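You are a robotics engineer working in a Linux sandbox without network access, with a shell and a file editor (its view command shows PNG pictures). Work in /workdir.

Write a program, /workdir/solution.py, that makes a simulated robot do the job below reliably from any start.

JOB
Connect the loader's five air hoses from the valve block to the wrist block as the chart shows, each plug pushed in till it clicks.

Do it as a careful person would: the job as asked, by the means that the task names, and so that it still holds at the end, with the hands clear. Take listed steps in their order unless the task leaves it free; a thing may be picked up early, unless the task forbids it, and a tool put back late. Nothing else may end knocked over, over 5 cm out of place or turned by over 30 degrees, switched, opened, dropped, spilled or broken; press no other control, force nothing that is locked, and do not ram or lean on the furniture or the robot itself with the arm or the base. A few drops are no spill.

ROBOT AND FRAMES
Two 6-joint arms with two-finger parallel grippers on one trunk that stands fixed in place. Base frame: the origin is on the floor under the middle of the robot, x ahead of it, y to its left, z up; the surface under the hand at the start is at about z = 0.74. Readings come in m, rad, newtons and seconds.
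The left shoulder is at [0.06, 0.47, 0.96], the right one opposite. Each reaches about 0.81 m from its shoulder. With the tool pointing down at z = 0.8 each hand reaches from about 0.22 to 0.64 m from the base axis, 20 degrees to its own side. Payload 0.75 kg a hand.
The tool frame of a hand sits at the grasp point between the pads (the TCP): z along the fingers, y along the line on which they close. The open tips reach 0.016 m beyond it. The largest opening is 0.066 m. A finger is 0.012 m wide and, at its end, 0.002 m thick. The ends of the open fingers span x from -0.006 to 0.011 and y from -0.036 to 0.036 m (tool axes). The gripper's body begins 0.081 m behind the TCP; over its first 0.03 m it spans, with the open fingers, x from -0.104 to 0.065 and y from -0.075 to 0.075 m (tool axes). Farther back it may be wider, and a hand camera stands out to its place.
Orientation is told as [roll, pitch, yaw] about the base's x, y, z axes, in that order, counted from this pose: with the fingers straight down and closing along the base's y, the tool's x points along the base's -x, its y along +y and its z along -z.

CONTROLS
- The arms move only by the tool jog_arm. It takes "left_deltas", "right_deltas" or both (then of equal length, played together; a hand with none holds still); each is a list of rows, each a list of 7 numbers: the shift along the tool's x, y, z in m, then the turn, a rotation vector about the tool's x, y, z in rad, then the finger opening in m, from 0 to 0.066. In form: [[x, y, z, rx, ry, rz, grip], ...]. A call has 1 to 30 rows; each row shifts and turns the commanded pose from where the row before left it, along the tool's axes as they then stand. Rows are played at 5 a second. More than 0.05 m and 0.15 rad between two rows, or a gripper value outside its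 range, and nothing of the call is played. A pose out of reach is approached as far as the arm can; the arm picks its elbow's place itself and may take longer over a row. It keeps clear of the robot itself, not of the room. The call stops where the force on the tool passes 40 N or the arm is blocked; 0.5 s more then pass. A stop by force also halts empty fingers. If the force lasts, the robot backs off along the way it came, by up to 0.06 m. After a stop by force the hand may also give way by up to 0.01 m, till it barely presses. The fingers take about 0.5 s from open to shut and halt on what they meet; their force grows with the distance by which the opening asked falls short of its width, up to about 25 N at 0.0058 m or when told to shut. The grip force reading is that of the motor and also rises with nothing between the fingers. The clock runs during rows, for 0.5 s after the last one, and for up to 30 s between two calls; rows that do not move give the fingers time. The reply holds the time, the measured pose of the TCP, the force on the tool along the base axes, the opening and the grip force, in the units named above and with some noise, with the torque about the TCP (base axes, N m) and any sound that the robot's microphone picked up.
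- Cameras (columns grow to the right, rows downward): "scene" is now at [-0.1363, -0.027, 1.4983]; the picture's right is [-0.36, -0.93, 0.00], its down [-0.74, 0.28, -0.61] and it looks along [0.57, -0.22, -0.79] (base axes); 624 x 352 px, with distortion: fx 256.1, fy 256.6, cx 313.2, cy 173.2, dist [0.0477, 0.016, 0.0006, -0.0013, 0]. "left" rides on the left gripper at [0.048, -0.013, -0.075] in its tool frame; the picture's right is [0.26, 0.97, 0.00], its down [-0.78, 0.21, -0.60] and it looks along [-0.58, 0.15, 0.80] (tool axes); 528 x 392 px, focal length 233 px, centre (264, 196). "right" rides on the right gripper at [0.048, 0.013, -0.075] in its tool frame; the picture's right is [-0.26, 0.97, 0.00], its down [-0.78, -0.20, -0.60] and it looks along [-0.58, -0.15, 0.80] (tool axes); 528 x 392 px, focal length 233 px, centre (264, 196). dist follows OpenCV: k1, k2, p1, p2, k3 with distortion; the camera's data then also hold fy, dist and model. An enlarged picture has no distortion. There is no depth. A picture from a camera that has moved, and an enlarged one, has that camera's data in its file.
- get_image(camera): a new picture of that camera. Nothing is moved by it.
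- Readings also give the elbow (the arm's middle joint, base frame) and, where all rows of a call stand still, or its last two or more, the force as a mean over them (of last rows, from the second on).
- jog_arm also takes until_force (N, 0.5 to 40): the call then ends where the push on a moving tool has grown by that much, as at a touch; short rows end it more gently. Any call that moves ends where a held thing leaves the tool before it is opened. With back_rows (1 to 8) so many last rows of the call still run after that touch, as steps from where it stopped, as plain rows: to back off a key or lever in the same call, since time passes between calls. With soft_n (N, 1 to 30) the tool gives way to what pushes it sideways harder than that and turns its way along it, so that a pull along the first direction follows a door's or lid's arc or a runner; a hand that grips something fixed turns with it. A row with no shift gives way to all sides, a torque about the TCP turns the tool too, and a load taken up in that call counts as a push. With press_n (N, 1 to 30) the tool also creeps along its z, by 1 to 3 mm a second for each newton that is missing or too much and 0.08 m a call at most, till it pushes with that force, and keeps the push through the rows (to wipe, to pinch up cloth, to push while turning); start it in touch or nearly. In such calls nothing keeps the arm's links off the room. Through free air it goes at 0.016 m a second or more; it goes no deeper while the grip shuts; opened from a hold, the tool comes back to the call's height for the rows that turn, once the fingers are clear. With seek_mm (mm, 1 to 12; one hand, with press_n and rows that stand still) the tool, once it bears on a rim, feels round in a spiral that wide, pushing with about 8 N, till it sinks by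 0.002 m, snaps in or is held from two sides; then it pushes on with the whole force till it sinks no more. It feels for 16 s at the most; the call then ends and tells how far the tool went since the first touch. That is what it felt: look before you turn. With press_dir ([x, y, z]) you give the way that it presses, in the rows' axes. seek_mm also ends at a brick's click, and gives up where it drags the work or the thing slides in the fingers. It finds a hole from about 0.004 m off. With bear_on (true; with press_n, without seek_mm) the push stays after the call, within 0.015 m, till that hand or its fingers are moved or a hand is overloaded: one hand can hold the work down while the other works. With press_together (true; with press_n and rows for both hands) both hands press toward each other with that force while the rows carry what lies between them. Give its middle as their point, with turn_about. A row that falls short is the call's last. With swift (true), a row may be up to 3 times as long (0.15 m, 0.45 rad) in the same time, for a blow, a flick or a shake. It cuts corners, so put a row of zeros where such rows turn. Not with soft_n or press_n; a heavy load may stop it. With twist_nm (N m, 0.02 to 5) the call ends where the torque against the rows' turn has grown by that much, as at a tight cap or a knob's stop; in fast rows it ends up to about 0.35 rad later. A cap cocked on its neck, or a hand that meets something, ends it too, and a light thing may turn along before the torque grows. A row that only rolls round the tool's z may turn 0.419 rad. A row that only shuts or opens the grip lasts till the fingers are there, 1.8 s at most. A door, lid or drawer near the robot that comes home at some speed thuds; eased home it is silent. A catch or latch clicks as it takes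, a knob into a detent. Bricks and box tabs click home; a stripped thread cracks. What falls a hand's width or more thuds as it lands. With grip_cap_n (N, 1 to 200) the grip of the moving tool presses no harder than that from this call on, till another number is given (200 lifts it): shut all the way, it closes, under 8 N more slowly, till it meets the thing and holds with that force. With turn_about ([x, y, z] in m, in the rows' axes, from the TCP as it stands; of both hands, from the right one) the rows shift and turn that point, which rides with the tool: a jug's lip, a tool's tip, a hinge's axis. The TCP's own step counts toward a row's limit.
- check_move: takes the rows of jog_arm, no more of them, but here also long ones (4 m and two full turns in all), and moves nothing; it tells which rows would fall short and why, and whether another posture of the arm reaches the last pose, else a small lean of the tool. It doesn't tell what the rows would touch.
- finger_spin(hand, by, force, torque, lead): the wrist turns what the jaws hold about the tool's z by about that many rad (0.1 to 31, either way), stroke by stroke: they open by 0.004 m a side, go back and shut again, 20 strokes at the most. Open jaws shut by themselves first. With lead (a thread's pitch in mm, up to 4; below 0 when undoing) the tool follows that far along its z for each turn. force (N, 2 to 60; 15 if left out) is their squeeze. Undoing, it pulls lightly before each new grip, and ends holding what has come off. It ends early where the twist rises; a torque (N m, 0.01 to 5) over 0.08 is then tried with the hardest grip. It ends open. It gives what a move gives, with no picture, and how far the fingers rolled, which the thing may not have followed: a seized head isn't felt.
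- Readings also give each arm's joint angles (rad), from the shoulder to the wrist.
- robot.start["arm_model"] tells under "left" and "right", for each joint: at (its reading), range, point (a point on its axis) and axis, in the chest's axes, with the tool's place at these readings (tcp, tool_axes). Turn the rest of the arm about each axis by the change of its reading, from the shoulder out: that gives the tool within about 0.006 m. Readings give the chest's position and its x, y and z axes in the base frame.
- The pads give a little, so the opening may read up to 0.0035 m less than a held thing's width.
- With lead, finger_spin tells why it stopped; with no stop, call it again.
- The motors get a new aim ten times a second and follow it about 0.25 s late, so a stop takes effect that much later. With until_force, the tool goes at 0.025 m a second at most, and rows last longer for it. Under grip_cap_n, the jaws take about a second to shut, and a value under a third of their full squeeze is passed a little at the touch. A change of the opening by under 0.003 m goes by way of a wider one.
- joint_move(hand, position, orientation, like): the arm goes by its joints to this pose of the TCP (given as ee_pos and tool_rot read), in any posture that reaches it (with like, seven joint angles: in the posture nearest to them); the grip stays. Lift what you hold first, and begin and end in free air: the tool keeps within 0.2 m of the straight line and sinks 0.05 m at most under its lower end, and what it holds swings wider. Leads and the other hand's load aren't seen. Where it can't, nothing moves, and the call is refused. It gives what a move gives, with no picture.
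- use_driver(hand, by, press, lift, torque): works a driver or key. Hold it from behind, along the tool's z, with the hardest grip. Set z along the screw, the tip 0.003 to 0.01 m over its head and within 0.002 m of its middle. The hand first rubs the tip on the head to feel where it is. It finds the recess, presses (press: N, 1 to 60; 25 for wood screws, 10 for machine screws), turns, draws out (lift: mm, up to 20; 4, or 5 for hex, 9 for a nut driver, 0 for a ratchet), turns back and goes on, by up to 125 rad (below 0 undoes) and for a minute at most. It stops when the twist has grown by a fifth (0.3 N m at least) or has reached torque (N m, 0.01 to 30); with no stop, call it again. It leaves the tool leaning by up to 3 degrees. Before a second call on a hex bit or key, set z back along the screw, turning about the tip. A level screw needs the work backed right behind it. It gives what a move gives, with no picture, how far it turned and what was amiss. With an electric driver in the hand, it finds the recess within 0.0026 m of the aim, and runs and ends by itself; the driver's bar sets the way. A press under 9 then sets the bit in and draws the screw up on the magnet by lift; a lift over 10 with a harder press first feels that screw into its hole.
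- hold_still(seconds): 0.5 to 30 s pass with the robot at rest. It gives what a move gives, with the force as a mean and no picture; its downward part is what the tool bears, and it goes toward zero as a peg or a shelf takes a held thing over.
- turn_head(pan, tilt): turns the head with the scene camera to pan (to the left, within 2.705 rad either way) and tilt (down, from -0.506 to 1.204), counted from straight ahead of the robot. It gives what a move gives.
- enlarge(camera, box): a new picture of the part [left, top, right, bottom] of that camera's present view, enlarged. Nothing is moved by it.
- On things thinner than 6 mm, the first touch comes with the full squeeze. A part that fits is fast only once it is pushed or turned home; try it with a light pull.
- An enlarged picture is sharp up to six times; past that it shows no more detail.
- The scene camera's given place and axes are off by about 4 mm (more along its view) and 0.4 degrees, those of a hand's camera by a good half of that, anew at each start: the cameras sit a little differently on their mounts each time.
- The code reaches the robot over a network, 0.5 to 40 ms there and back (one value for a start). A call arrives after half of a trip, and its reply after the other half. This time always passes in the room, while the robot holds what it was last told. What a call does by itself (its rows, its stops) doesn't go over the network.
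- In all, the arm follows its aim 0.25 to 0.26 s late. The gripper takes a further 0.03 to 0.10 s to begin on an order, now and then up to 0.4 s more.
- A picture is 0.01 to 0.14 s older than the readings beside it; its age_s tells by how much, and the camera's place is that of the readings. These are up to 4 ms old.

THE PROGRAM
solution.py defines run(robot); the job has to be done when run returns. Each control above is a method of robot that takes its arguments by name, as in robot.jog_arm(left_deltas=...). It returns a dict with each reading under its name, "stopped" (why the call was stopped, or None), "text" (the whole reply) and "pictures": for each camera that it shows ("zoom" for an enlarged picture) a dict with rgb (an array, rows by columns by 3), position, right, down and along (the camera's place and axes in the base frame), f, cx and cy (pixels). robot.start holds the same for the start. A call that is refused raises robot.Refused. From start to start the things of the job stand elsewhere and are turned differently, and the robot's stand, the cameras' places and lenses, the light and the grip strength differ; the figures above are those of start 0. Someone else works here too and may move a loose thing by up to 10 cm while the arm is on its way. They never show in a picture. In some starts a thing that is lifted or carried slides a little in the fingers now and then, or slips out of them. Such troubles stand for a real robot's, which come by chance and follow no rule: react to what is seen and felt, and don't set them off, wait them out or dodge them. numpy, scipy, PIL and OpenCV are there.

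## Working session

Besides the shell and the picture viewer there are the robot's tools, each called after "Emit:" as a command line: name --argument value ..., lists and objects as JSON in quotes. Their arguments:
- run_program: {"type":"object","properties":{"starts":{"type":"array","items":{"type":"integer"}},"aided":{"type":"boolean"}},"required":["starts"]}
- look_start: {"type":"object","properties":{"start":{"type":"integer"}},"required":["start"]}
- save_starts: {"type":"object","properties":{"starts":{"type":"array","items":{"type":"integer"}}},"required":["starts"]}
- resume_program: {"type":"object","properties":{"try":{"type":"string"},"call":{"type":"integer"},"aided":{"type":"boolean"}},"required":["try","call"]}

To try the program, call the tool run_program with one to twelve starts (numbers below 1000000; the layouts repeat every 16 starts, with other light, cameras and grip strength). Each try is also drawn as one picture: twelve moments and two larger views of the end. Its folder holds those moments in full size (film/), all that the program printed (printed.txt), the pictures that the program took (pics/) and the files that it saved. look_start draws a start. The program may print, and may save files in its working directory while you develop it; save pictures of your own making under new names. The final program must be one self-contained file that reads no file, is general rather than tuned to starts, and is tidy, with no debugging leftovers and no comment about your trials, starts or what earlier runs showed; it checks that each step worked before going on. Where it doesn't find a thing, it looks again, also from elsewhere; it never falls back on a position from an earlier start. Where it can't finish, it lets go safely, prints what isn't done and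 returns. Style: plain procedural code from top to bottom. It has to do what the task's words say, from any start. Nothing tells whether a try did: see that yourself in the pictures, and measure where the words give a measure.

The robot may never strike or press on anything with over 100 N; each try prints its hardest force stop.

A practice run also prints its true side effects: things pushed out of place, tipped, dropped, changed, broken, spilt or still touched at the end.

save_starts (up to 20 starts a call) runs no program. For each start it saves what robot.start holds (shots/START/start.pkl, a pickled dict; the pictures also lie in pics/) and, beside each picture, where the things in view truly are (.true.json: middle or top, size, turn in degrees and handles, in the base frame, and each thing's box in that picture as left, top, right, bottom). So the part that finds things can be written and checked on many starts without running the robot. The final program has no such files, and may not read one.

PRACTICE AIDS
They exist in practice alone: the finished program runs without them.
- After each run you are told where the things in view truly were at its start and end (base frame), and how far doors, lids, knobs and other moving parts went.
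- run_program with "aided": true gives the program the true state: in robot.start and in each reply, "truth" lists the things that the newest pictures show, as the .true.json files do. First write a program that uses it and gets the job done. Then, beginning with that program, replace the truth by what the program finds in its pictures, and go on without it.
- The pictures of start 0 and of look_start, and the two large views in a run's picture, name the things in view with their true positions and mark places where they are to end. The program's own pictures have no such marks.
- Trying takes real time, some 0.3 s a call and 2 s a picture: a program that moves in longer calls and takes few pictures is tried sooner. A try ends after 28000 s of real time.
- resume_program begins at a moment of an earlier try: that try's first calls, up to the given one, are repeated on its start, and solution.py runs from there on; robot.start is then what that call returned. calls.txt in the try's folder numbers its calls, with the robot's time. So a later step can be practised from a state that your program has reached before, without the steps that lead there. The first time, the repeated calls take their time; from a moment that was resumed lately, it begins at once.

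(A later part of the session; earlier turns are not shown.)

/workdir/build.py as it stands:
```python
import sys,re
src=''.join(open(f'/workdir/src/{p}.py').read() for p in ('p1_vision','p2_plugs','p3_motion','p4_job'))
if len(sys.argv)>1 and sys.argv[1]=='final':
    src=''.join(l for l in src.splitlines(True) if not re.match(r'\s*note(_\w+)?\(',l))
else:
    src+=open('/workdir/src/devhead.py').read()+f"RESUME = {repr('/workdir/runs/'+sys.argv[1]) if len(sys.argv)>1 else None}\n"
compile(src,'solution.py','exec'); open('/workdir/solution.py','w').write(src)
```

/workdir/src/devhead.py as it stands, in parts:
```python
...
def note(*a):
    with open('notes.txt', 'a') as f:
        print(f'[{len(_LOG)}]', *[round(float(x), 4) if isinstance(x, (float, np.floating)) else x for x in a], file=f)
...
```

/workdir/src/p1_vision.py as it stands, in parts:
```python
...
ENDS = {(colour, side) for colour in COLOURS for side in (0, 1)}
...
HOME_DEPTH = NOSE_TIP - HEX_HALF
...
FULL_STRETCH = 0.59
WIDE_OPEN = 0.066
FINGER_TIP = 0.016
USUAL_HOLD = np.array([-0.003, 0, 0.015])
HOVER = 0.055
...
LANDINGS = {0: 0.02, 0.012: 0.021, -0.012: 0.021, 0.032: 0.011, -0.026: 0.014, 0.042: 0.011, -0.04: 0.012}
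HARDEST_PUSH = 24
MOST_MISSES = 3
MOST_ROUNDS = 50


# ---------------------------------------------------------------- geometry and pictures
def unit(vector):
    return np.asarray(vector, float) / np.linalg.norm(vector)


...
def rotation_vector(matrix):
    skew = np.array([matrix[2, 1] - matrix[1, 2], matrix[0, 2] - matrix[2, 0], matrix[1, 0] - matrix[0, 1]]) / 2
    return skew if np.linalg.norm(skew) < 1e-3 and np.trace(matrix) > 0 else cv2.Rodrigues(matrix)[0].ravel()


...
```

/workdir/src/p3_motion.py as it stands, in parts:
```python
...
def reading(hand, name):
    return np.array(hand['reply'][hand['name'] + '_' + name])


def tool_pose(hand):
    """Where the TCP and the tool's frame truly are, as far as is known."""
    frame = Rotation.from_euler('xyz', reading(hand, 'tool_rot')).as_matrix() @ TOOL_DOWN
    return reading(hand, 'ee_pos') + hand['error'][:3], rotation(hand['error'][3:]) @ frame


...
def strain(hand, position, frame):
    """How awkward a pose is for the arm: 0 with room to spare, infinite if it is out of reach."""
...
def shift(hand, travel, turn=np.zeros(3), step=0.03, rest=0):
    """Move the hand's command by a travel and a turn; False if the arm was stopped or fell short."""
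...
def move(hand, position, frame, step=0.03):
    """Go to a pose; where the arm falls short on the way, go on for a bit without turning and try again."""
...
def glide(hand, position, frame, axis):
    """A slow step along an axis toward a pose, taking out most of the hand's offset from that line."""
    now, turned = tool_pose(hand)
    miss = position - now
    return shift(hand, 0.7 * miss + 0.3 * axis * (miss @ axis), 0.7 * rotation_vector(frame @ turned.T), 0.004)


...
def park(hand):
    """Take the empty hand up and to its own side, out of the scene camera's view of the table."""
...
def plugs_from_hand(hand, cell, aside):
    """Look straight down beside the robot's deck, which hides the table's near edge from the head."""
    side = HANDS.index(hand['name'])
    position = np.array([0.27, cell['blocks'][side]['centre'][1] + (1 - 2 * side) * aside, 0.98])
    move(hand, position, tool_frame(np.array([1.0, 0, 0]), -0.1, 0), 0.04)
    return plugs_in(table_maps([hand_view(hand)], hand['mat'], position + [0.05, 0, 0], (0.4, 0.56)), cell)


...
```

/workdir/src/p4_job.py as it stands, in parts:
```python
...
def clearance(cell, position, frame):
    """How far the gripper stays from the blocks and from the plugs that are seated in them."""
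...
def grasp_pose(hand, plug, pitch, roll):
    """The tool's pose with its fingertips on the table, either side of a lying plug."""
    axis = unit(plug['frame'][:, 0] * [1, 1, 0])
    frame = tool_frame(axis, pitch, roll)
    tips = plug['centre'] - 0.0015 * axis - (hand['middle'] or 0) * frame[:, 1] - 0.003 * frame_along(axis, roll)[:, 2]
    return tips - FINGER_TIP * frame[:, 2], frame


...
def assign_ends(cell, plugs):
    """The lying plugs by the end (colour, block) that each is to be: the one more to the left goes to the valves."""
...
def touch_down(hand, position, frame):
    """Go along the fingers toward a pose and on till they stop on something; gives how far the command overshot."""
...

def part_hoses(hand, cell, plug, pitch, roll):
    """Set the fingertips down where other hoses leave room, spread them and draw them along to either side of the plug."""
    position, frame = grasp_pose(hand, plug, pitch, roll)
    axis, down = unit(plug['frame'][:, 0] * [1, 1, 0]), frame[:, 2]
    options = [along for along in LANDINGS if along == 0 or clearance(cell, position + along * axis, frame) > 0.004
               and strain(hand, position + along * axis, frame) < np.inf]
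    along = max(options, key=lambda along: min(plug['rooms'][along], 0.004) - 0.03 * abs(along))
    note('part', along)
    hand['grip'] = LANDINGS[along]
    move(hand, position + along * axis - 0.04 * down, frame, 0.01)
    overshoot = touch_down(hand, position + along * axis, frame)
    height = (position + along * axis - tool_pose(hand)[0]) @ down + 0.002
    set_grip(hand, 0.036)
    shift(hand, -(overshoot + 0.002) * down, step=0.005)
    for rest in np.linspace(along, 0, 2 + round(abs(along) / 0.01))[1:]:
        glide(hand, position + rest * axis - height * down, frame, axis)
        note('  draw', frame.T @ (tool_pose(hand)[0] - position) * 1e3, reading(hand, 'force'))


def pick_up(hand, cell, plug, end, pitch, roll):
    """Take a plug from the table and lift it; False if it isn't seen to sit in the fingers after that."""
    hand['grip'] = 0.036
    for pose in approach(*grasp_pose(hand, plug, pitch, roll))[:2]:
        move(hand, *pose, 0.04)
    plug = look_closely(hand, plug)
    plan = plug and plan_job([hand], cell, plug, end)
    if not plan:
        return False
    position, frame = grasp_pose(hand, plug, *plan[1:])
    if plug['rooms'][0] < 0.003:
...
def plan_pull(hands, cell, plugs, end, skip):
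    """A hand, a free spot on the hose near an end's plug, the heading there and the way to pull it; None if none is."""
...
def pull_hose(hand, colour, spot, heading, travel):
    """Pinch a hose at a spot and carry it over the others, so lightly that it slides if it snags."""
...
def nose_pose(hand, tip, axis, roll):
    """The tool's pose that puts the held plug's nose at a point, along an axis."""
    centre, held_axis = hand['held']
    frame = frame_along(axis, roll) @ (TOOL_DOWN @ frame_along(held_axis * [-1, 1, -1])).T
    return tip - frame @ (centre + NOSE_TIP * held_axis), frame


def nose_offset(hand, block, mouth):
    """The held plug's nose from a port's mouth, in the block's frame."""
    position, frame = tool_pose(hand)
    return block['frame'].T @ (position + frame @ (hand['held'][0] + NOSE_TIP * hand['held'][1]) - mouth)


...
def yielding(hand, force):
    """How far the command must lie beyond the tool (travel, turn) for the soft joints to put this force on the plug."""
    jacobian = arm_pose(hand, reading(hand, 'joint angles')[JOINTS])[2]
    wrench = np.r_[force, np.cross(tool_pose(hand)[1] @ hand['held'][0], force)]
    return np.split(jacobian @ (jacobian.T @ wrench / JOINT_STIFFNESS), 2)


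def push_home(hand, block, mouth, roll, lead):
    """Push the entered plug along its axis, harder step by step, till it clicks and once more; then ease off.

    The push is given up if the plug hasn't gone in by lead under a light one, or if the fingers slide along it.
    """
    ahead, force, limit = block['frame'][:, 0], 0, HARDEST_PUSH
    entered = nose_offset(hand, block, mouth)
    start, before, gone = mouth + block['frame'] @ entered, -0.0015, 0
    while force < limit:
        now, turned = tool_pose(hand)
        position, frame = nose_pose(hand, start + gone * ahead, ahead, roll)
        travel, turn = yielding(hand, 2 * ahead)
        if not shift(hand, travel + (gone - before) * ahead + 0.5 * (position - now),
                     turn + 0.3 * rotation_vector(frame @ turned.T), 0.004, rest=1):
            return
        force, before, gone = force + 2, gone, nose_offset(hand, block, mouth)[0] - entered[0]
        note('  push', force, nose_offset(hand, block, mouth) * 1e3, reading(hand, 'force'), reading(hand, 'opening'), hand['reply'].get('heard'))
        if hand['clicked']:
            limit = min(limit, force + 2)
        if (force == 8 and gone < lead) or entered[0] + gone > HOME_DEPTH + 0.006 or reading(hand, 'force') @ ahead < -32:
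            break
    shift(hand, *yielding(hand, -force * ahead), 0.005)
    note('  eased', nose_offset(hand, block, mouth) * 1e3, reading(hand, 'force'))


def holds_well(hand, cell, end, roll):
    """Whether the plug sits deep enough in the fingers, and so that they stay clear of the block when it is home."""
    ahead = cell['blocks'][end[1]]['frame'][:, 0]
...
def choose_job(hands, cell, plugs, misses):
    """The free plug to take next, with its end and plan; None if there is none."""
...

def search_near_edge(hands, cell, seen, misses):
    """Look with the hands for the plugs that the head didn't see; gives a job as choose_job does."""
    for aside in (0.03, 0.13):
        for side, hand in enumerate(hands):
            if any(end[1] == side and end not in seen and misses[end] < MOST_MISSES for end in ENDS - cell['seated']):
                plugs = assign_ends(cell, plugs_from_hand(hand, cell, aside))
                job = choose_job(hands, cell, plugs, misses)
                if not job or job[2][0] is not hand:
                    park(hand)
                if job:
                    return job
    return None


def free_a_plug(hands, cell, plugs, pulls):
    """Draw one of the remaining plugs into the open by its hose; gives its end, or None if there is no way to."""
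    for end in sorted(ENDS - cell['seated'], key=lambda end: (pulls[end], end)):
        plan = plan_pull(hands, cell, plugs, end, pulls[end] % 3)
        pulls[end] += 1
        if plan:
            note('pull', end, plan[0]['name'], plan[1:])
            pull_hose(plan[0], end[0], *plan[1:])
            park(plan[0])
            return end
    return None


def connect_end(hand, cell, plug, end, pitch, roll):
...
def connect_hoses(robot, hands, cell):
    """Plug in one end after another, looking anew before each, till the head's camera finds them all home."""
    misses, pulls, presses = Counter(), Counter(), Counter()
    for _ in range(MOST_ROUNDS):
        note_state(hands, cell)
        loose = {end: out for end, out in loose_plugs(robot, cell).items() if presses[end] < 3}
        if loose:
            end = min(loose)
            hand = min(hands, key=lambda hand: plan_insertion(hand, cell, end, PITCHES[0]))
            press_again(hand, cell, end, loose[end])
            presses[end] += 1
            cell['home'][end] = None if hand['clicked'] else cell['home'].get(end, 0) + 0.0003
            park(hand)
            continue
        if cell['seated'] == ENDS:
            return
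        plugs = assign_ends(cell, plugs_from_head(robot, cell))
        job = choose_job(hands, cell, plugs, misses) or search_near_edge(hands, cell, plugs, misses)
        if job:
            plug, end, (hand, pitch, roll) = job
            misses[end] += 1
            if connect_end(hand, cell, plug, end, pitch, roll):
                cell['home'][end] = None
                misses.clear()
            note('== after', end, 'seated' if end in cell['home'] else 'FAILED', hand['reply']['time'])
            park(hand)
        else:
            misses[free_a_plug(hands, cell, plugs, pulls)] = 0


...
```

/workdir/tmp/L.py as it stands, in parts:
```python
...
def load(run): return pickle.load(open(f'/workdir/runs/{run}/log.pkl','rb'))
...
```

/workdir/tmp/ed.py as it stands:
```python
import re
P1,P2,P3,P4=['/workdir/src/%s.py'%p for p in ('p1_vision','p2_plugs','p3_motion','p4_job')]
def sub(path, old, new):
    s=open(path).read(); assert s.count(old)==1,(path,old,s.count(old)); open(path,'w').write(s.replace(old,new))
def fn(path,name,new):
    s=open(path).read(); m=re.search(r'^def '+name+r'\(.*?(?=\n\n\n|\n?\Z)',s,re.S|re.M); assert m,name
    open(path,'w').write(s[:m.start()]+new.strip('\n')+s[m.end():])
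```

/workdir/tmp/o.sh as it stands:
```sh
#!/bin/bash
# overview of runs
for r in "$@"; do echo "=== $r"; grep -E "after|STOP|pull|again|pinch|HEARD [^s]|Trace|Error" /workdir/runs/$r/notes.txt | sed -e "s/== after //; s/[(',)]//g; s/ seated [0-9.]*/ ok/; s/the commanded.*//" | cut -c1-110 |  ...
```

```bash
cd /workdir; grep ports runs/024_start12/notes.txt | cut -c1-100; grep ports runs/024_start10/notes.txt | tail -5| cut -c1-100; python3 - <<'E'
import pickle
for r,c,y in (('024_start12','yellow',0.131),('024_start10','white',-0.007)):
    log=pickle.load(open(f'/workdir/runs/{r}/log.pkl','rb')); last=None
    for n,(name,k,rep) in enumerate(log,1):
        for t in rep.get('truth') or []:
            if t['name'].startswith(c+' hose plug') and abs(t['middle'][1]-y)<0.004 and t['middle'][0]>0.5:
                if t['middle']!=last: print(r,n,name,list(k)[:1],t['middle'],rep.get('heard')); last=t['middle']
E
```

```text
[18] ports 
[65] ports y0 0.4
[111] ports y0 0.0 y1 -0.2
[155] ports y0 0.0 y1 -0.2 g1 0.4
[214] ports y0 0.4 g0 -1.2 y1 -0.4 g1 0.4
[260] ports y0 0.2 g0 -1.2 y1 -0.4 g1 0.2 w1 0.2
[308] ports y0 0.2 g0 -1.2 w0 0.0 y1 -0.2 g1 0.2 w1 0.2
[356] ports r0 0.2 y0 0.2 g0 -1.2 w0 0.0 y1 -0.2 g1 0.2 w1 0.2
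[403] ports r0 0.2 y0 0.2 g0 -1.2 w0 0.2 r1 -0.6 y1 -0.2 g1 0.2 w1 0.0
[448] ports r0 0.2 y0 0.2 g0 -1.2 w0 0.0 b1 0.4 r1 -0.6 y1 -0.2 g1 0.2 w1 0.0
[500] ports b0 0.0 r0 0.2 y0 0.2 g0 -1.2 w0 0.2 b1 0.2 r1 -0.6 y1 -0.4 g1 0.2 w1 0.0
[502] ports b0 -0.4 r0 0.2 y0 0.2 g0 -1.2 w0 0.2 b1 0.2 r1 -0.6 y1 -0.2 g1 0.2 w1 0.0
[387] ports r0 -0.2 y0 0.2 g0 0.2 w0 0.0 r1 -0.8 y1 0.0 g1 0.4
[432] ports r0 0.0 y0 0.0 g0 0.0 w0 0.0 r1 -0.8 y1 0.0 g1 0.4 w1 0.0
[482] ports b0 -0.4 r0 -0.2 y0 0.2 g0 0.0 w0 0.0 r1 0.0 y1 0.0 g1 0.4 w1 0.0
[528] ports b0 -0.4 r0 -0.2 y0 0.0 g0 0.2 w0 0.2 b1 0.2 r1 0.0 y1 0.0 g1 0.4 w1 0.0
[530] ports b0 -0.4 r0 -0.2 y0 0.0 g0 0.2 w0 0.2 b1 0.2 r1 0.0 y1 0.0 g1 0.4 w1 0.0Traceback (most recent call last):
  File "<stdin>", line 6, in <module>
KeyError: 'middle'
```

```bash
cd /workdir; python3 - <<'E'
import pickle
for r,c,y in (('024_start12','yellow',0.131),('024_start10','white',-0.007)):
    log=pickle.load(open(f'/workdir/runs/{r}/log.pkl','rb')); last=None
    print([t for t in log[-1][2]['truth'] if 'plug' in str(t)][:1])
    for n,(name,k,rep) in enumerate(log,1):
        for t in rep.get('truth') or []:
            m=next((v for v in t.values() if isinstance(v,list) and len(v)==3),None)
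            if c+' hose plug' in str(t.values()) and abs(m[1]-y)<0.004 and m[0]>0.5:
                if m!=last: print(r,n,name,list(k)[:1],m,rep.get('heard')); last=m
E
```

```text
[{'name': 'green hose plug', 'centre': [0.504, 0.086, 0.785], 'size': [0.015, 0.018, 0.046], 'yaw': -90.0, 'tilt': 90, 'foot_top_z': [0.774, 0.796]}]
024_start12 57 jog_arm ['left_deltas'] [0.504, 0.13, 0.784] snap
024_start12 58 jog_arm ['left_deltas'] [0.504, 0.13, 0.785] None
024_start12 169 jog_arm ['left_deltas'] [0.503, 0.131, 0.784] None
024_start12 185 jog_arm ['left_deltas'] [0.503, 0.131, 0.785] None
[{'name': 'green hose plug', 'centre': [0.504, 0.036, 0.785], 'size': [0.015, 0.018, 0.046], 'yaw': -88.0, 'tilt': 91, 'foot_top_z': [0.773, 0.796]}]
024_start10 379 jog_arm ['left_deltas'] [0.503, -0.008, 0.785] snap
024_start10 380 jog_arm ['left_deltas'] [0.504, -0.008, 0.785] None
024_start10 383 jog_arm ['left_deltas'] [0.503, -0.007, 0.785] None
```

```bash
cd /workdir/tmp; cat > e1.py <<'E'
from ed import *
fn(P4,'push_home','''
def push_home(hand, block, mouth, roll, lead):
    """Push the entered plug along its axis, harder step by step, till it clicks and sits; then ease off.

    The push is given up if the plug hasn't gone in by lead under a light one, is cocked, or slides in the fingers.
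    """
    ahead, force, limit = block['frame'][:, 0], 0, HARDEST_PUSH
    entered, *aside = nose_offset(hand, block, mouth)
    line, before, depth = mouth + block['frame'][:, 1:] @ np.clip(aside, -0.001, 0.001), entered - 0.0015, entered
    while force < limit:
        now, turned = tool_pose(hand)
        position, frame = nose_pose(hand, line + depth * ahead, ahead, roll)
        travel, turn = yielding(hand, 2 * ahead)
        if not shift(hand, travel + (depth - before) * ahead + 0.5 * (position - now),
                     turn + 0.3 * rotation_vector(frame @ turned.T), 0.004, rest=1):
            return
        force, before = force + 2, depth
        depth, *aside = nose_offset(hand, block, mouth)
        note('  push', force, nose_offset(hand, block, mouth) * 1e3, reading(hand, 'force'), reading(hand, 'opening'), hand['reply'].get('heard'))
        if hand['clicked']:
            limit = min(limit, force + 2, 16)
        stuck = (force == 8 and depth < entered + lead) or (force >= 10 and np.hypot(*aside) > 0.0045)
        if stuck or depth > HOME_DEPTH + 0.006 or reading(hand, 'force') @ ahead < -32:
            break
    shift(hand, *yielding(hand, -force * ahead), 0.005)
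    note('  eased', nose_offset(hand, block, mouth) * 1e3, reading(hand, 'force'))
''')
fn(P4,'part_hoses','''
def part_hoses(hand, cell, plug, pitch, roll):
    """Set the fingertips down where other hoses leave room, spread them and draw them along to the plug's sides."""
    position, frame = grasp_pose(hand, plug, pitch, roll)
    axis, down = unit(plug['frame'][:, 0] * [1, 1, 0]), frame[:, 2]
    options = [along for along in LANDINGS if along == 0 or (clearance(cell, position + along * axis, frame) > 0.004
                                                             and strain(hand, position + along * axis, frame) < np.inf)]
    along = max(options, key=lambda along: min(plug['rooms'][along], 0.004) - 0.03 * abs(along))
    note('part', along)
    hand['grip'] = LANDINGS[along]
    move(hand, position + along * axis - 0.04 * down, frame, 0.01)
    overshoot = touch_down(hand, position + along * axis, frame)
    rise = 0.002 + (HALF_OPEN - hand['grip']) / 2 * abs(np.tan(roll))
    height = (position + along * axis - tool_pose(hand)[0]) @ down + rise
    hand['grip'] = HALF_OPEN
    shift(hand, -(overshoot + rise) * down, step=0.004, rest=1)
    for rest in np.linspace(along, 0, 2 + round(abs(along) / 0.01))[1:]:
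        glide(hand, position + rest * axis - height * down, frame, axis)
        note('  draw', frame.T @ (tool_pose(hand)[0] - position - rest * axis) * 1e3, reading(hand, 'force'))
''')
sub(P1,"WIDE_OPEN = 0.066\n","WIDE_OPEN = 0.066\nHALF_OPEN = 0.036\n")
s=open(P4).read(); s=s.replace("hand['grip'] = 0.036","hand['grip'] = HALF_OPEN"); open(P4,'w').write(s)
fn(P4,'search_near_edge','''
def search_near_edge(hands, cell, plugs, misses):
    """Look with the hands for the plugs that the head didn't see and add them; gives a job as choose_job does."""
    for aside in (0.03, 0.13):
        for side, hand in enumerate(hands):
            if any(end[1] == side and end not in plugs for end in ENDS - cell['seated']):
                seen = assign_ends(cell, plugs_from_hand(hand, cell, aside))
                plugs.update(seen)
                job = choose_job(hands, cell, seen, misses)
                if not job or job[2][0] is not hand:
                    park(hand)
                if job:
                    return job
    return None
''')
fn(P4,'free_a_plug','''
def free_a_plug(hands, cell, plugs, pulls):
    """Draw one of the remaining plugs into the open by its hose; False if there is no way to."""
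    for end in sorted(ENDS - cell['seated'], key=lambda end: (pulls[end], end)):
        plan = plan_pull(hands, cell, plugs, end, pulls[end] % 3)
        pulls[end] += 1
        if plan:
            note('pull', end, plan[0]['name'], plan[1:])
            pull_hose(plan[0], end[0], *plan[1:])
            park(plan[0])
            return True
    return False
''')
sub(P4,"    misses, pulls, presses = Counter(), Counter(), Counter()\n","    misses, pulls, presses, idle = Counter(), Counter(), Counter(), 0\n")
sub(P4,"        if cell['seated'] == ENDS:\n            return\n","        if cell['seated'] == ENDS or idle == MOST_IDLE_ROUNDS:\n            return\n")
sub(P4,"            misses[free_a_plug(hands, cell, plugs, pulls)] = 0\n","            idle += not free_a_plug(hands, cell, plugs, pulls)\n            misses.clear()\n")
sub(P1,"MOST_ROUNDS = 50\n","MOST_ROUNDS = 50\nMOST_IDLE_ROUNDS = 5\n")
E
python3 e1.py; cd ..; python3 build.py
```

```text
(no output)
```

Emit:
run_program --starts '[18,19,20,21,22,24,25,27,30,16]' --aided true

```text
start 18: the program ran to its end; ended at 578 s after 558 calls; force stops 0; side effects: none; picture: runs/025_start18/film.png
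truly, at the start (base frame, m): green air hose middle [0.225, -0.178, 0.744]; green hose plug middle [0.241, 0.052, 0.748], turned 65.0 degrees; blue air hose middle [0.285, -0.165, 0.744]; blue hose plug middle [0.284, 0.066, 0.748], turned 93.0 degrees; blue hose plug middle [0.286, -0.396, 0.748], turned 95.0 degrees; white air hose middle [0.33, -0.16, 0.744]; white hose plug middle [0.33, 0.071, 0.748], turned 62.0 degrees; white hose plug middle [0.33, -0.391, 0.748], turned 110.0 degrees; red air hose middle [0.368, -0.181, 0.743]; red hose plug middle [0.363, 0.05, 0.748], turned 35.0 degrees; red hose plug middle [0.372, -0.412, 0.748], turned 128.0 degrees; yellow air hose middle [0.454, -0.246, 0.743]; yellow hose plug middle [0.448, -0.015, 0.748], turned 56.0 degrees; yellow hose plug middle [0.459, -0.477, 0.748], turned 141.0 degrees; new cartridge middle [0.385, -0.6, 0.77], turned 90.0 degrees; clamp nut middle [0.415, -0.74, 0.87], turned -90.0 degrees
truly, at the end (base frame, m): green air hose middle [0.415, -0.225, 0.774]; green hose plug middle [0.504, -0.064, 0.785], turned -88.0 degrees; green hose plug middle [0.504, -0.388, 0.785], turned -93.0 degrees; blue air hose middle [0.416, -0.094, 0.773]; blue hose plug middle [0.504, 0.068, 0.785], turned -65.0 degrees; blue hose plug middle [0.504, -0.256, 0.785], turned 93.0 degrees; white air hose middle [0.39, -0.202, 0.763]; white hose plug middle [0.504, -0.108, 0.785], turned -90.0 degrees; white hose plug middle [0.504, -0.3, 0.785], turned -91.0 degrees; red air hose middle [0.397, -0.095, 0.762]; red hose plug middle [0.504, 0.024, 0.785], turned 90.0 degrees; red hose plug middle [0.504, -0.212, 0.785], turned 91.0 degrees; yellow air hose middle [0.418, -0.182, 0.767]; yellow hose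 plug middle [0.504, -0.02, 0.785], turned 94.0 degrees; yellow hose plug middle [0.504, -0.344, 0.785], turned 90.0 degrees; new cartridge middle [0.385, -0.6, 0.77], turned 90.0 degrees
calls 558 real 1028 seated 10 failed 1 stops 0

start 19: the program ran to its end; ended at 531 s after 494 calls; force stops 0; side effects: none; picture: runs/025_start19/film.png
truly, at the start (base frame, m): green air hose middle [0.316, -0.146, 0.744]; green hose plug middle [0.297, 0.083, 0.748], turned 62.0 degrees; green hose plug middle [0.352, -0.374, 0.748], turned 100.0 degrees; blue air hose middle [0.251, -0.014, 0.744]; blue hose plug middle [0.235, 0.216, 0.748], turned 88.0 degrees; blue hose plug middle [0.271, -0.244, 0.748], turned 103.0 degrees; white air hose middle [0.32, -0.056, 0.745]; white hose plug middle [0.304, 0.173, 0.748], turned 121.0 degrees; white hose plug middle [0.303, -0.286, 0.748], turned -99.0 degrees; red air hose middle [0.407, -0.013, 0.743]; red hose plug middle [0.355, 0.212, 0.748], turned 65.0 degrees; red hose plug middle [0.436, -0.241, 0.748], turned 88.0 degrees; yellow air hose middle [0.459, -0.127, 0.743]; yellow hose plug middle [0.421, 0.101, 0.748], turned 31.0 degrees; yellow hose plug middle [0.49, -0.355, 0.748], turned 159.0 degrees; hose chart middle [0.719, -0.019, 0.873], turned -85.0 degrees
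truly, at the end (base frame, m): green air hose middle [0.416, -0.127, 0.769]; green hose plug middle [0.504, 0.036, 0.784], turned -77.0 degrees; green hose plug middle [0.504, -0.288, 0.785], turned 92.0 degrees; blue air hose middle [0.415, 0.005, 0.775]; blue hose plug middle [0.504, 0.168, 0.785], turned -87.0 degrees; blue hose plug middle [0.504, -0.156, 0.785], turned -92.0 degrees; white air hose middle [0.39, -0.101, 0.764]; white hose plug middle [0.504, -0.008, 0.785], turned -91.0 degrees; white hose plug middle [0.504, -0.2, 0.785], turned -90.0 degrees; red air hose middle [0.397, 0.005, 0.761]; red hose plug middle [0.504, 0.124, 0.785], turned -45.0 degrees; red hose plug middle [0.504, -0.112, 0.785], turned 91.0 degrees; yellow air hose middle [0.419, -0.083, 0.765]; yellow hose plug middle [0.504, 0.08, 0.785], turned 86.0 degrees; yellow hose plug middle [0.504, -0.244, 0.785], turned 91.0 degrees; clamp nut middle [0.415, -0.64, 0.87], turned -90.0 degrees
calls 494 real 941 seated 10 failed 0 stops 0

start 20: the program ran to its end; ended at 556 s after 523 calls; force stops 0; side effects: none; picture: runs/025_start20/film.png
truly, at the start (base frame, m): green air hose middle [0.331, -0.178, 0.743]; green hose plug middle [0.265, 0.043, 0.748], turned 52.0 degrees; green hose plug middle [0.394, -0.399, 0.748], turned 29.0 degrees; blue air hose middle [0.247, -0.016, 0.744]; blue hose plug middle [0.224, 0.214, 0.748], turned 94.0 degrees; blue hose plug middle [0.271, -0.246, 0.748], turned 102.0 degrees; white air hose middle [0.31, -0.014, 0.744]; white hose plug middle [0.284, 0.215, 0.748], turned 59.0 degrees; white hose plug middle [0.31, -0.243, 0.748], turned -100.0 degrees; red air hose middle [0.358, -0.09, 0.744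]; red hose plug middle [0.359, 0.141, 0.748], turned 68.0 degrees; red hose plug middle [0.344, -0.32, 0.748], turned -98.0 degrees; yellow air hose middle [0.453, -0.098, 0.743]; yellow hose plug middle [0.47, 0.132, 0.748], turned 51.0 degrees; yellow hose plug middle [0.436, -0.329, 0.748], turned 136.0 degrees; hose chart middle [0.718, -0.123, 0.873], turned -90.0 degrees
truly, at the end (base frame, m): green air hose middle [0.416, -0.128, 0.77]; green hose plug middle [0.504, 0.036, 0.785], turned -89.0 degrees; green hose plug middle [0.504, -0.287, 0.785], turned 90.0 degrees; blue air hose middle [0.418, -0.005, 0.778]; blue hose plug middle [0.504, 0.168, 0.785], turned -89.0 degrees; blue hose plug middle [0.504, -0.156, 0.785], turned 104.0 degrees; white air hose middle [0.391, -0.103, 0.763]; white hose plug middle [0.504, -0.007, 0.785], turned -94.0 degrees; white hose plug middle [0.504, -0.2, 0.785], turned 93.0 degrees; red air hose middle [0.407, -0.004, 0.767]; red hose plug middle [0.504, 0.124, 0.785], turned -90.0 degrees; red hose plug middle [0.504, -0.112, 0.785], turned 94.0 degrees; yellow air hose middle [0.421, -0.079, 0.763]; yellow hose plug middle [0.504, 0.08, 0.785], turned 89.0 degrees; yellow hose plug middle [0.504, -0.244, 0.785], turned 93.0 degrees; clamp nut middle [0.415, -0.64, 0.87], turned -90.0 degrees
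calls 523 real 1088 seated 10 failed 0 stops 1

start 21: the program ran to its end; ended at 650 s after 603 calls; force stops 0; side effects: none; picture: runs/025_start21/film.png
truly, at the start (base frame, m): green air hose middle [0.263, -0.087, 0.744]; green hose plug middle [0.226, 0.141, 0.748], turned 96.0 degrees; green hose plug middle [0.301, -0.315, 0.748], turned 98.0 degrees; blue air hose middle [0.278, 0.031, 0.744]; blue hose plug middle [0.282, 0.262, 0.748], turned 73.0 degrees; blue hose plug middle [0.27, -0.2, 0.748], turned -94.0 degrees; white air hose middle [0.394, -0.088, 0.746]; white hose plug middle [0.333, 0.135, 0.748], turned 15.0 degrees; white hose plug middle [0.431, -0.315, 0.748], turned -175.0 degrees; red air hose middle [0.367, -0.086, 0.743]; red hose plug middle [0.39, 0.143, 0.748], turned 28.0 degrees; red hose plug middle [0.369, -0.314, 0.748], turned -178.0 degrees; yellow air hose middle [0.451, 0.034, 0.743]; yellow hose plug middle [0.453, 0.265, 0.748], turned 51.0 degrees; yellow hose plug middle [0.448, -0.197, 0.748], turned 141.0 degrees; new cartridge middle [0.385, -0.45, 0.77], turned 90.0 degrees
truly, at the end (base frame, m): green air hose middle [0.415, -0.077, 0.776]; green hose plug middle [0.504, 0.086, 0.785], turned -90.0 degrees; green hose plug middle [0.504, -0.237, 0.785], turned 87.0 degrees; blue air hose middle [0.422, 0.049, 0.777]; blue hose plug middle [0.504, 0.218, 0.785], turned -89.0 degrees; blue hose plug middle [0.504, -0.106, 0.785], turned -88.0 degrees; white air hose middle [0.39, -0.053, 0.764]; white hose plug middle [0.504, 0.042, 0.785], turned -90.0 degrees; white hose plug middle [0.504, -0.15, 0.785], turned -91.0 degrees; red air hose middle [0.395, 0.056, 0.766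]; red hose plug middle [0.504, 0.174, 0.785], turned 86.0 degrees; red hose plug middle [0.504, -0.062, 0.785], turned 92.0 degrees; yellow air hose middle [0.418, -0.032, 0.765]; yellow hose plug middle [0.504, 0.13, 0.785], turned 89.0 degrees; yellow hose plug middle [0.504, -0.194, 0.784], turned 92.0 degrees; clamp nut middle [0.415, -0.59, 0.87], turned -90.0 degrees
calls 603 real 1305 seated 10 failed 3 stops 0

start 22: the program ran to its end; ended at 542 s after 534 calls; force stops 0; side effects: none; picture: runs/025_start22/film.png
truly, at the start (base frame, m): green air hose middle [0.222, -0.058, 0.744]; green hose plug middle [0.231, 0.173, 0.748], turned 84.0 degrees; green hose plug middle [0.214, -0.288, 0.748], turned 118.0 degrees; blue air hose middle [0.273, -0.01, 0.744]; blue hose plug middle [0.274, 0.22, 0.748], turned 95.0 degrees; blue hose plug middle [0.228, -0.234, 0.748], turned 0.0 degrees; white air hose middle [0.302, -0.1, 0.744]; white hose plug middle [0.309, 0.131, 0.748], turned 72.0 degrees; white hose plug middle [0.293, -0.331, 0.748], turned 126.0 degrees; red air hose middle [0.482, -0.182, 0.743]; red hose plug middle [0.478, 0.05, 0.748], turned 35.0 degrees; red hose plug middle [0.486, -0.412, 0.748], turned 128.0 degrees; yellow air hose middle [0.404, -0.002, 0.743]; yellow hose plug middle [0.406, 0.229, 0.748], turned 54.0 degrees; yellow hose plug middle [0.402, -0.233, 0.748], turned 140.0 degrees; hose chart middle [0.72, -0.001, 0.873], turned -85.0 degrees
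truly, at the end (base frame, m): green air hose middle [0.415, -0.125, 0.774]; green hose plug middle [0.504, 0.036, 0.784], turned -87.0 degrees; green hose plug middle [0.504, -0.288, 0.784], turned -90.0 degrees; blue air hose middle [0.416, 0.007, 0.772]; blue hose plug middle [0.504, 0.168, 0.785], turned 89.0 degrees; blue hose plug middle [0.504, -0.156, 0.785], turned -91.0 degrees; white air hose middle [0.391, -0.104, 0.762]; white hose plug middle [0.504, -0.008, 0.785], turned -91.0 degrees; white hose plug middle [0.504, -0.2, 0.785], turned 99.0 degrees; red air hose middle [0.397, 0.006, 0.76]; red hose plug middle [0.504, 0.124, 0.785], turned 90.0 degrees; red hose plug middle [0.504, -0.112, 0.784], turned 92.0 degrees; yellow air hose middle [0.418, -0.082, 0.767]; yellow hose plug middle [0.504, 0.08, 0.785], turned 62.0 degrees; yellow hose plug middle [0.504, -0.244, 0.785], turned 96.0 degrees; clamp nut middle [0.415, -0.64, 0.87], turned -90.0 degrees
calls 534 real 994 seated 10 failed 0 stops 0

start 24: the program ran to its end; ended at 640 s after 614 calls; force stops 0; side effects: none; picture: runs/025_start24/film.png
truly, at the start (base frame, m): green air hose middle [0.217, -0.212, 0.744]; green hose plug middle [0.22, 0.016, 0.748], turned 1.0 degrees; green hose plug middle [0.228, -0.44, 0.748], turned -11.0 degrees; blue air hose middle [0.24, -0.126, 0.745]; blue hose plug middle [0.283, 0.101, 0.748], turned 33.0 degrees; white air hose middle [0.325, -0.188, 0.744]; white hose plug middle [0.322, 0.043, 0.748], turned 69.0 degrees; white hose plug middle [0.328, -0.419, 0.748], turned 107.0 degrees; red air hose middle [0.375, -0.162, 0.743]; red hose plug middle [0.374, 0.069, 0.748], turned 34.0 degrees; red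 hose plug middle [0.375, -0.393, 0.748], turned 127.0 degrees; yellow air hose middle [0.457, -0.116, 0.743]; yellow hose plug middle [0.478, 0.114, 0.748], turned 50.0 degrees; yellow hose plug middle [0.436, -0.346, 0.748], turned 135.0 degrees; new cartridge middle [0.385, -0.6, 0.77], turned 90.0 degrees
truly, at the end (base frame, m): green air hose middle [0.416, -0.226, 0.772]; green hose plug middle [0.504, -0.064, 0.785], turned -90.0 degrees; green hose plug middle [0.504, -0.388, 0.785], turned -94.0 degrees; blue air hose middle [0.417, -0.095, 0.77]; blue hose plug middle [0.504, 0.068, 0.785], turned -133.0 degrees; blue hose plug middle [0.504, -0.256, 0.785], turned 92.0 degrees; white air hose middle [0.391, -0.205, 0.763]; white hose plug middle [0.504, -0.108, 0.786], turned -105.0 degrees; white hose plug middle [0.504, -0.3, 0.784], turned 97.0 degrees; red air hose middle [0.397, -0.095, 0.76]; red hose plug middle [0.504, 0.024, 0.785], turned -85.0 degrees; red hose plug middle [0.504, -0.212, 0.785], turned 96.0 degrees; yellow air hose middle [0.418, -0.184, 0.765]; yellow hose plug middle [0.504, -0.021, 0.785], turned 95.0 degrees; yellow hose plug middle [0.504, -0.344, 0.785], turned 90.0 degrees; new cartridge middle [0.385, -0.6, 0.77], turned 90.0 degrees
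calls 614 real 1258 seated 10 failed 2 stops 1

start 25: the program ran to its end; ended at 549 s after 538 calls; force stops 0; side effects: none; picture: runs/025_start25/film.png
truly, at the start (base frame, m): green air hose middle [0.302, -0.151, 0.744]; green hose plug middle [0.264, 0.077, 0.748], turned 78.0 degrees; green hose plug middle [0.339, -0.379, 0.748], turned 116.0 degrees; blue air hose middle [0.255, -0.02, 0.744]; blue hose plug middle [0.245, 0.211, 0.748], turned 95.0 degrees; blue hose plug middle [0.265, -0.25, 0.748], turned 97.0 degrees; white air hose middle [0.437, -0.126, 0.744]; white hose plug middle [0.449, 0.105, 0.748], turned 66.0 degrees; white hose plug middle [0.425, -0.356, 0.748], turned 103.0 degrees; red air hose middle [0.363, -0.024, 0.743]; red hose plug middle [0.36, 0.207, 0.748], turned 35.0 degrees; red hose plug middle [0.366, -0.255, 0.748], turned 128.0 degrees; yellow air hose middle [0.47, -0.063, 0.743]; yellow hose plug middle [0.479, 0.168, 0.748], turned 53.0 degrees; yellow hose plug middle [0.46, -0.294, 0.748], turned 138.0 degrees; hose chart middle [0.724, -0.063, 0.873], turned -88.0 degrees
truly, at the end (base frame, m): green air hose middle [0.416, -0.127, 0.773]; green hose plug middle [0.504, 0.036, 0.785], turned -88.0 degrees; green hose plug middle [0.504, -0.288, 0.785], turned 94.0 degrees; blue air hose middle [0.415, 0.006, 0.772]; blue hose plug middle [0.504, 0.168, 0.785], turned -90.0 degrees; blue hose plug middle [0.504, -0.156, 0.784], turned -95.0 degrees; white air hose middle [0.391, -0.104, 0.761]; white hose plug middle [0.504, -0.008, 0.785], turned 89.0 degrees; white hose plug middle [0.504, -0.2, 0.785], turned 90.0 degrees; red air hose middle [0.396, 0.006, 0.763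]; red hose plug middle [0.504, 0.124, 0.785], turned 22.0 degrees; red hose plug middle [0.504, -0.112, 0.784], turned -147.0 degrees; yellow air hose middle [0.419, -0.081, 0.764]; yellow hose plug middle [0.504, 0.08, 0.785], turned 89.0 degrees; yellow hose plug middle [0.504, -0.244, 0.785], turned 90.0 degrees; clamp nut middle [0.415, -0.64, 0.87], turned -90.0 degrees
calls 538 real 1065 seated 10 failed 0 stops 0

start 27: the program ran to its end; ended at 611 s after 580 calls; force stops 0; side effects: none; picture: runs/025_start27/film.png
truly, at the start (base frame, m): green air hose middle [0.243, -0.035, 0.744]; green hose plug middle [0.24, 0.196, 0.748], turned 69.0 degrees; green hose plug middle [0.245, -0.266, 0.748], turned 107.0 degrees; blue air hose middle [0.281, -0.125, 0.744]; blue hose plug middle [0.273, 0.106, 0.748], turned 94.0 degrees; blue hose plug middle [0.288, -0.356, 0.748], turned 97.0 degrees; white air hose middle [0.327, -0.043, 0.744]; white hose plug middle [0.331, 0.188, 0.748], turned 68.0 degrees; white hose plug middle [0.324, -0.274, 0.748], turned 105.0 degrees; red air hose middle [0.368, -0.067, 0.743]; red hose plug middle [0.37, 0.164, 0.748], turned 34.0 degrees; red hose plug middle [0.367, -0.298, 0.748], turned 126.0 degrees; yellow air hose middle [0.432, -0.123, 0.743]; yellow hose plug middle [0.453, 0.107, 0.748], turned 50.0 degrees; yellow hose plug middle [0.41, -0.353, 0.748], turned 135.0 degrees; hose chart middle [0.701, -0.104, 0.873], turned -88.0 degrees
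truly, at the end (base frame, m): green air hose middle [0.414, -0.126, 0.773]; green hose plug middle [0.504, 0.036, 0.784], turned -86.0 degrees; green hose plug middle [0.504, -0.288, 0.784], turned -96.0 degrees; blue air hose middle [0.416, 0.007, 0.772]; blue hose plug middle [0.504, 0.168, 0.785], turned 88.0 degrees; blue hose plug middle [0.504, -0.156, 0.785], turned 91.0 degrees; white air hose middle [0.391, -0.103, 0.762]; white hose plug middle [0.504, -0.008, 0.785], turned -85.0 degrees; white hose plug middle [0.504, -0.2, 0.785], turned 91.0 degrees; red air hose middle [0.397, 0.006, 0.761]; red hose plug middle [0.504, 0.124, 0.785], turned 89.0 degrees; red hose plug middle [0.504, -0.112, 0.785], turned 96.0 degrees; yellow air hose middle [0.418, -0.081, 0.765]; yellow hose plug middle [0.504, 0.08, 0.784], turned 88.0 degrees; yellow hose plug middle [0.504, -0.244, 0.785], turned 102.0 degrees; clamp nut middle [0.415, -0.64, 0.87], turned -90.0 degrees
calls 580 real 1112 seated 10 failed 1 stops 0

start 30: the program ran to its end; ended at 1718 s after 1724 calls; force stops 16, the hardest at 46 N; side effects: none; picture: runs/025_start30/film.png
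truly, at the start (base frame, m): green air hose middle [0.244, -0.059, 0.744]; green hose plug middle [0.252, 0.172, 0.748], turned 67.0 degrees; green hose plug middle [0.237, -0.29, 0.748], turned 104.0 degrees; blue air hose middle [0.286, -0.084, 0.744]; blue hose plug middle [0.288, 0.147, 0.748], turned 92.0 degrees; blue hose plug middle [0.285, -0.315, 0.748], turned 94.0 degrees; white air hose middle [0.33, -0.06, 0.744]; white hose plug middle [0.33, 0.171, 0.748], turned 62.0 degrees; white hose plug middle [0.33, -0.291, 0.748], turned 110.0 degrees; red air hose middle [0.445, -0.16, 0.743]; red hose plug middle [0.458, 0.071, 0.748], turned 39.0 degrees; red hose plug middle [0.437, -0.391, 0.748], turned 94.0 degrees; yellow air hose middle [0.471, -0.057, 0.744]; yellow hose plug middle [0.469, 0.174, 0.748], turned 99.0 degrees; yellow hose plug middle [0.467, -0.288, 0.748], turned 100.0 degrees
truly, at the end (base frame, m): green air hose middle [0.287, -0.297, 0.755]; green hose plug middle [0.504, -0.288, 0.785], turned -90.0 degrees; blue air hose middle [0.416, 0.006, 0.774]; blue hose plug middle [0.504, 0.168, 0.785], turned -86.0 degrees; blue hose plug middle [0.504, -0.156, 0.785], turned 98.0 degrees; white air hose middle [0.39, -0.101, 0.763]; white hose plug middle [0.504, -0.007, 0.785], turned -91.0 degrees; white hose plug middle [0.504, -0.2, 0.785], turned -91.0 degrees; red air hose middle [0.397, 0.006, 0.762]; red hose plug middle [0.504, 0.124, 0.785], turned -103.0 degrees; red hose plug middle [0.504, -0.112, 0.785], turned 95.0 degrees; yellow air hose middle [0.419, -0.081, 0.767]; yellow hose plug middle [0.504, 0.08, 0.785], turned 90.0 degrees; yellow hose plug middle [0.504, -0.244, 0.785], turned 90.0 degrees; clamp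 nut middle [0.415, -0.64, 0.87], turned -90.0 degrees; new cartridge middle [0.385, -0.5, 0.77], turned 90.0 degrees
Not done: the green hose is not plugged into the valve block.
calls 1724 real 2650 seated 9 failed 1 stops 16

start 16: the program ran to its end; ended at 534 s after 500 calls; force stops 0; side effects: none; picture: runs/025_start16/film.png
truly, at the start (base frame, m): green air hose middle [0.325, -0.167, 0.744]; green hose plug middle [0.371, 0.058, 0.748], turned 50.0 degrees; green hose plug middle [0.315, -0.397, 0.748], turned 116.0 degrees; blue air hose middle [0.239, -0.004, 0.744]; blue hose plug middle [0.282, -0.231, 0.748], turned 21.0 degrees; white air hose middle [0.28, -0.101, 0.75]; white hose plug middle [0.307, 0.124, 0.748], turned 165.0 degrees; white hose plug middle [0.323, -0.323, 0.748], turned 21.0 degrees; red air hose middle [0.421, -0.021, 0.745]; red hose plug middle [0.478, 0.203, 0.748], turned 27.0 degrees; red hose plug middle [0.361, -0.243, 0.748], turned 106.0 degrees; yellow air hose middle [0.435, -0.074, 0.743]; yellow hose plug middle [0.403, 0.154, 0.748], turned 53.0 degrees; yellow hose plug middle [0.443, -0.3, 0.748], turned 36.0 degrees; new cartridge middle [0.385, -0.5, 0.77], turned 90.0 degrees; clamp nut middle [0.415, -0.64, 0.87], turned -90.0 degrees
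truly, at the end (base frame, m): green air hose middle [0.415, -0.126, 0.771]; green hose plug middle [0.504, 0.036, 0.785], turned 90.0 degrees; green hose plug middle [0.504, -0.288, 0.785], turned 90.0 degrees; blue air hose middle [0.415, 0.005, 0.775]; blue hose plug middle [0.504, 0.168, 0.785], turned -89.0 degrees; blue hose plug middle [0.504, -0.156, 0.785], turned 105.0 degrees; white air hose middle [0.407, -0.126, 0.767]; white hose plug middle [0.504, -0.008, 0.785], turned 89.0 degrees; white hose plug middle [0.504, -0.2, 0.785], turned 90.0 degrees; red air hose middle [0.4, 0.005, 0.761]; red hose plug middle [0.504, 0.124, 0.785], turned 90.0 degrees; red hose plug middle [0.504, -0.112, 0.785], turned 90.0 degrees; yellow air hose middle [0.418, -0.083, 0.766]; yellow hose plug middle [0.504, 0.08, 0.785], turned -38.0 degrees; yellow hose plug middle [0.504, -0.244, 0.785], turned 90.0 degrees; clamp nut middle [0.415, -0.64, 0.87], turned -90.0 degrees
calls 500 real 994 seated 10 failed 0 stops 0
```

```bash
cd /workdir; tmp/o.sh 025_start{18,20,21,24,27} | sed 's/\[[0-9]*\] [a-z]* [01] ok;//g' | cut -c1-700; tmp/o.sh 025_start30 | sed 's/array//g; s/np.float64//g' | cut -c1-1800 | head -3
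```

```text
=== 025_start18
[504] green 1 FAILED 522.2;
=== 025_start20
[209] STOP left stopped in row 3 left hand: the arm was blocked; ;
=== 025_start21
[230] red 0 FAILED 245.4;[461] blue 1 FAILED 494.5;[547] blue 1 FAILED 589.7;
=== 025_start24
[120] again yellow 0 0.519 [-0.533 -0.731  1.41 ];[137] STOP right stopped in row 3 right hand: the arm was blocked; ;[291] white 0 FAILED 310.8;[314] HEARD thud;[316] blue 0 FAILED 336.9;[491] again green 0 0.5218 [-1.332 -0.841  1.792];
=== 025_start27
[417] blue 0 FAILED 443.7;
=== 025_start30
[58] yellow 0 ok;[104] yellow 1 ok;[113] again yellow 0 0.6175 [-2.51   0.325  1.582];[143] again yellow 0 0.5777 [-0.589  0.018  0.595];[212] red 1 ok;[258] red 0 ok;[306] white 0 ok;[354] white 1 ok;[400] blue 0 ok;[447] blue 1 ok;[495] green 0 FAILED 530.9;[543] green 1 ok;[557] pull green 0 right [ 0.282 -0.304  0.748] 0.0 [ 0.04 -0.    0.  ];[571] STOP right stopped in row 1 right hand: the force on the tool passed its limit at 40 N the readings are ;[571] pinched 0.0035 0.0;[573] pulled 0.0044 0.1 [-1.1 -0.2 -5.5];[574] pulled 0.0044 0.4 [-5.  -2.8  0.7];[575] pulled 0.0044 0.0 [0.6 1.4 3.2];[591] pull green 0 right [ 0.286 -0.306  0.748] 0.10471975511965978 [0.04 0.01 0.  ];[605] pinched 0.0005 33.1;[621] pull green 0 right [ 0.288 -0.306  0.748] 0.10471975511965978 [0.04 0.01 0.  ];[635] STOP right stopped in row 1 right hand: the force on the tool passed its limit at 40 N the readings are ;[635] pinched 0.0041 0.0;[637] pulled 0.0045 0.3 [-1.1 -0.4 -5.4];[638] pulled 0.0046 0.7 [-4.7 -2.8  0.7];[639] pulled 0.0046 0.5 [-0.5  0.3  3.6];[655] pull green 0 right [ 0.282 -0.306  0.748] 0.0 [0.04 0.01 0.  ];[668] pinched 0.0007 33.1;[684] pull green 0 right [ 0.27  -0.306  0.748] 0.10471975511965978 [0.04 0.01 0.  ];[698] STOP right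 stopped in row 1 right hand: the force on the tool passed its limit at 40 N the readings are ;[698] pinched 0.0008 33.2;[714] pull green 0 right [ 0.29  -0.304  0.748] 0.10471975511965978 [0.04 0.01 0.  ];[728] pinched 0.0004 32.5;[744] pull green 0 right [ 0.282 -0.306  0.748] 0.10471975511965978 [0.04 0.01 0.  ];[758] pinched 0.001 32.5;[774] pull green 0 right [ 0.27  -0.306  0.748] 0.10471975511965978 [0.04 0.01 0.  ];[788] pinched 0.0006 33.0;[804] pull green 0 right [ 0.29  -0.304  0.748] 0.10471975511965978 [0.04 0.01 0.  ];[818] 
[834] pull green 0 right [ 0.282 -0.306  0.748] 0.10471975511965978 [0.04 0.01 0.  ];[848] STOP right stopped in row 1 right hand: the force on the tool passed its limit at 40 N the readings are ;[848] pinched 0.0027 0.1;[850] pulled 0.0038 0.4 [-0.6 -1.6 -4.6];[851] pulled 0.0038 0.2 [-5.2 -2.9  1.3];[852] pulled 0.0038 0.5 [-0.9  0.1  3. ];[868] pull green 0 right [ 0.286 -0.306  0.748] 0.10471975511965978 [0.04 0.01 0.  ];[882] pinched 0.0004 32.8;[898] pull green 0 right [ 0.29  -0.306  0.748] 0.10471975511965978 [0.04 0.01 0.  ];[912] STOP right stopped in row 1 right hand: the force on the tool passed its limit at 40 N the readings are ;[912] pinched 0.0078 0.0;[914] pulled 0.0042 0.4 [-1.1  0.7 -4.2];[915] pulled 0.0042 0.2 [-6.  -2.8  0.7];[916] pulled 0.0039 0.8 [0.1 0.8 3.3];[932] pull green 0 right [ 0.278 -0.306  0.748] 0.10471975511965978 [0.04 0.01 0.  ];[946] STOP right stopped in row 1 right hand: the force on the tool passed its limit at 40 N the readings are ;[946] pinched 0.0002 32.9;[962] pull green 0 right [ 0.282 -0.306  0.748] 0.10471975511965978 [0.04 0.01 0.  ];[976] STOP right stopped in row 1 right hand: the force on the tool passed its limit at 40 N the readings are ;[976] pinched 0.0105 0.0;[992] pull green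 0 right [ 0.29  -0.306  0.748] 0.10471975511965978 [0.04 0.01 0.  ];[1006] pinched 0.0001 33.2;[1022] pull green 0 right [ 0.278 -0.306  0.748] 0.10471975511965978 [0.04 0.01 0.  ];[1036] pinched 0.0004 33.1;[1052] pull green 0 right [ 0.282 -0.306  0.748] 0.10471975511965978 [0.04 0.01 0.  ];[1066] pinched 0.0005 32.7;[1082] pull green 0 right [ 0.288 -0.306  0.748] 0.10471975511965978 [0.04 0.01 0.  ];[1096] STOP right stopped in row 1 right hand: the force on the tool passed its limit at 40 N the readings are;[1096] pinched 0.0039 0.1;
```

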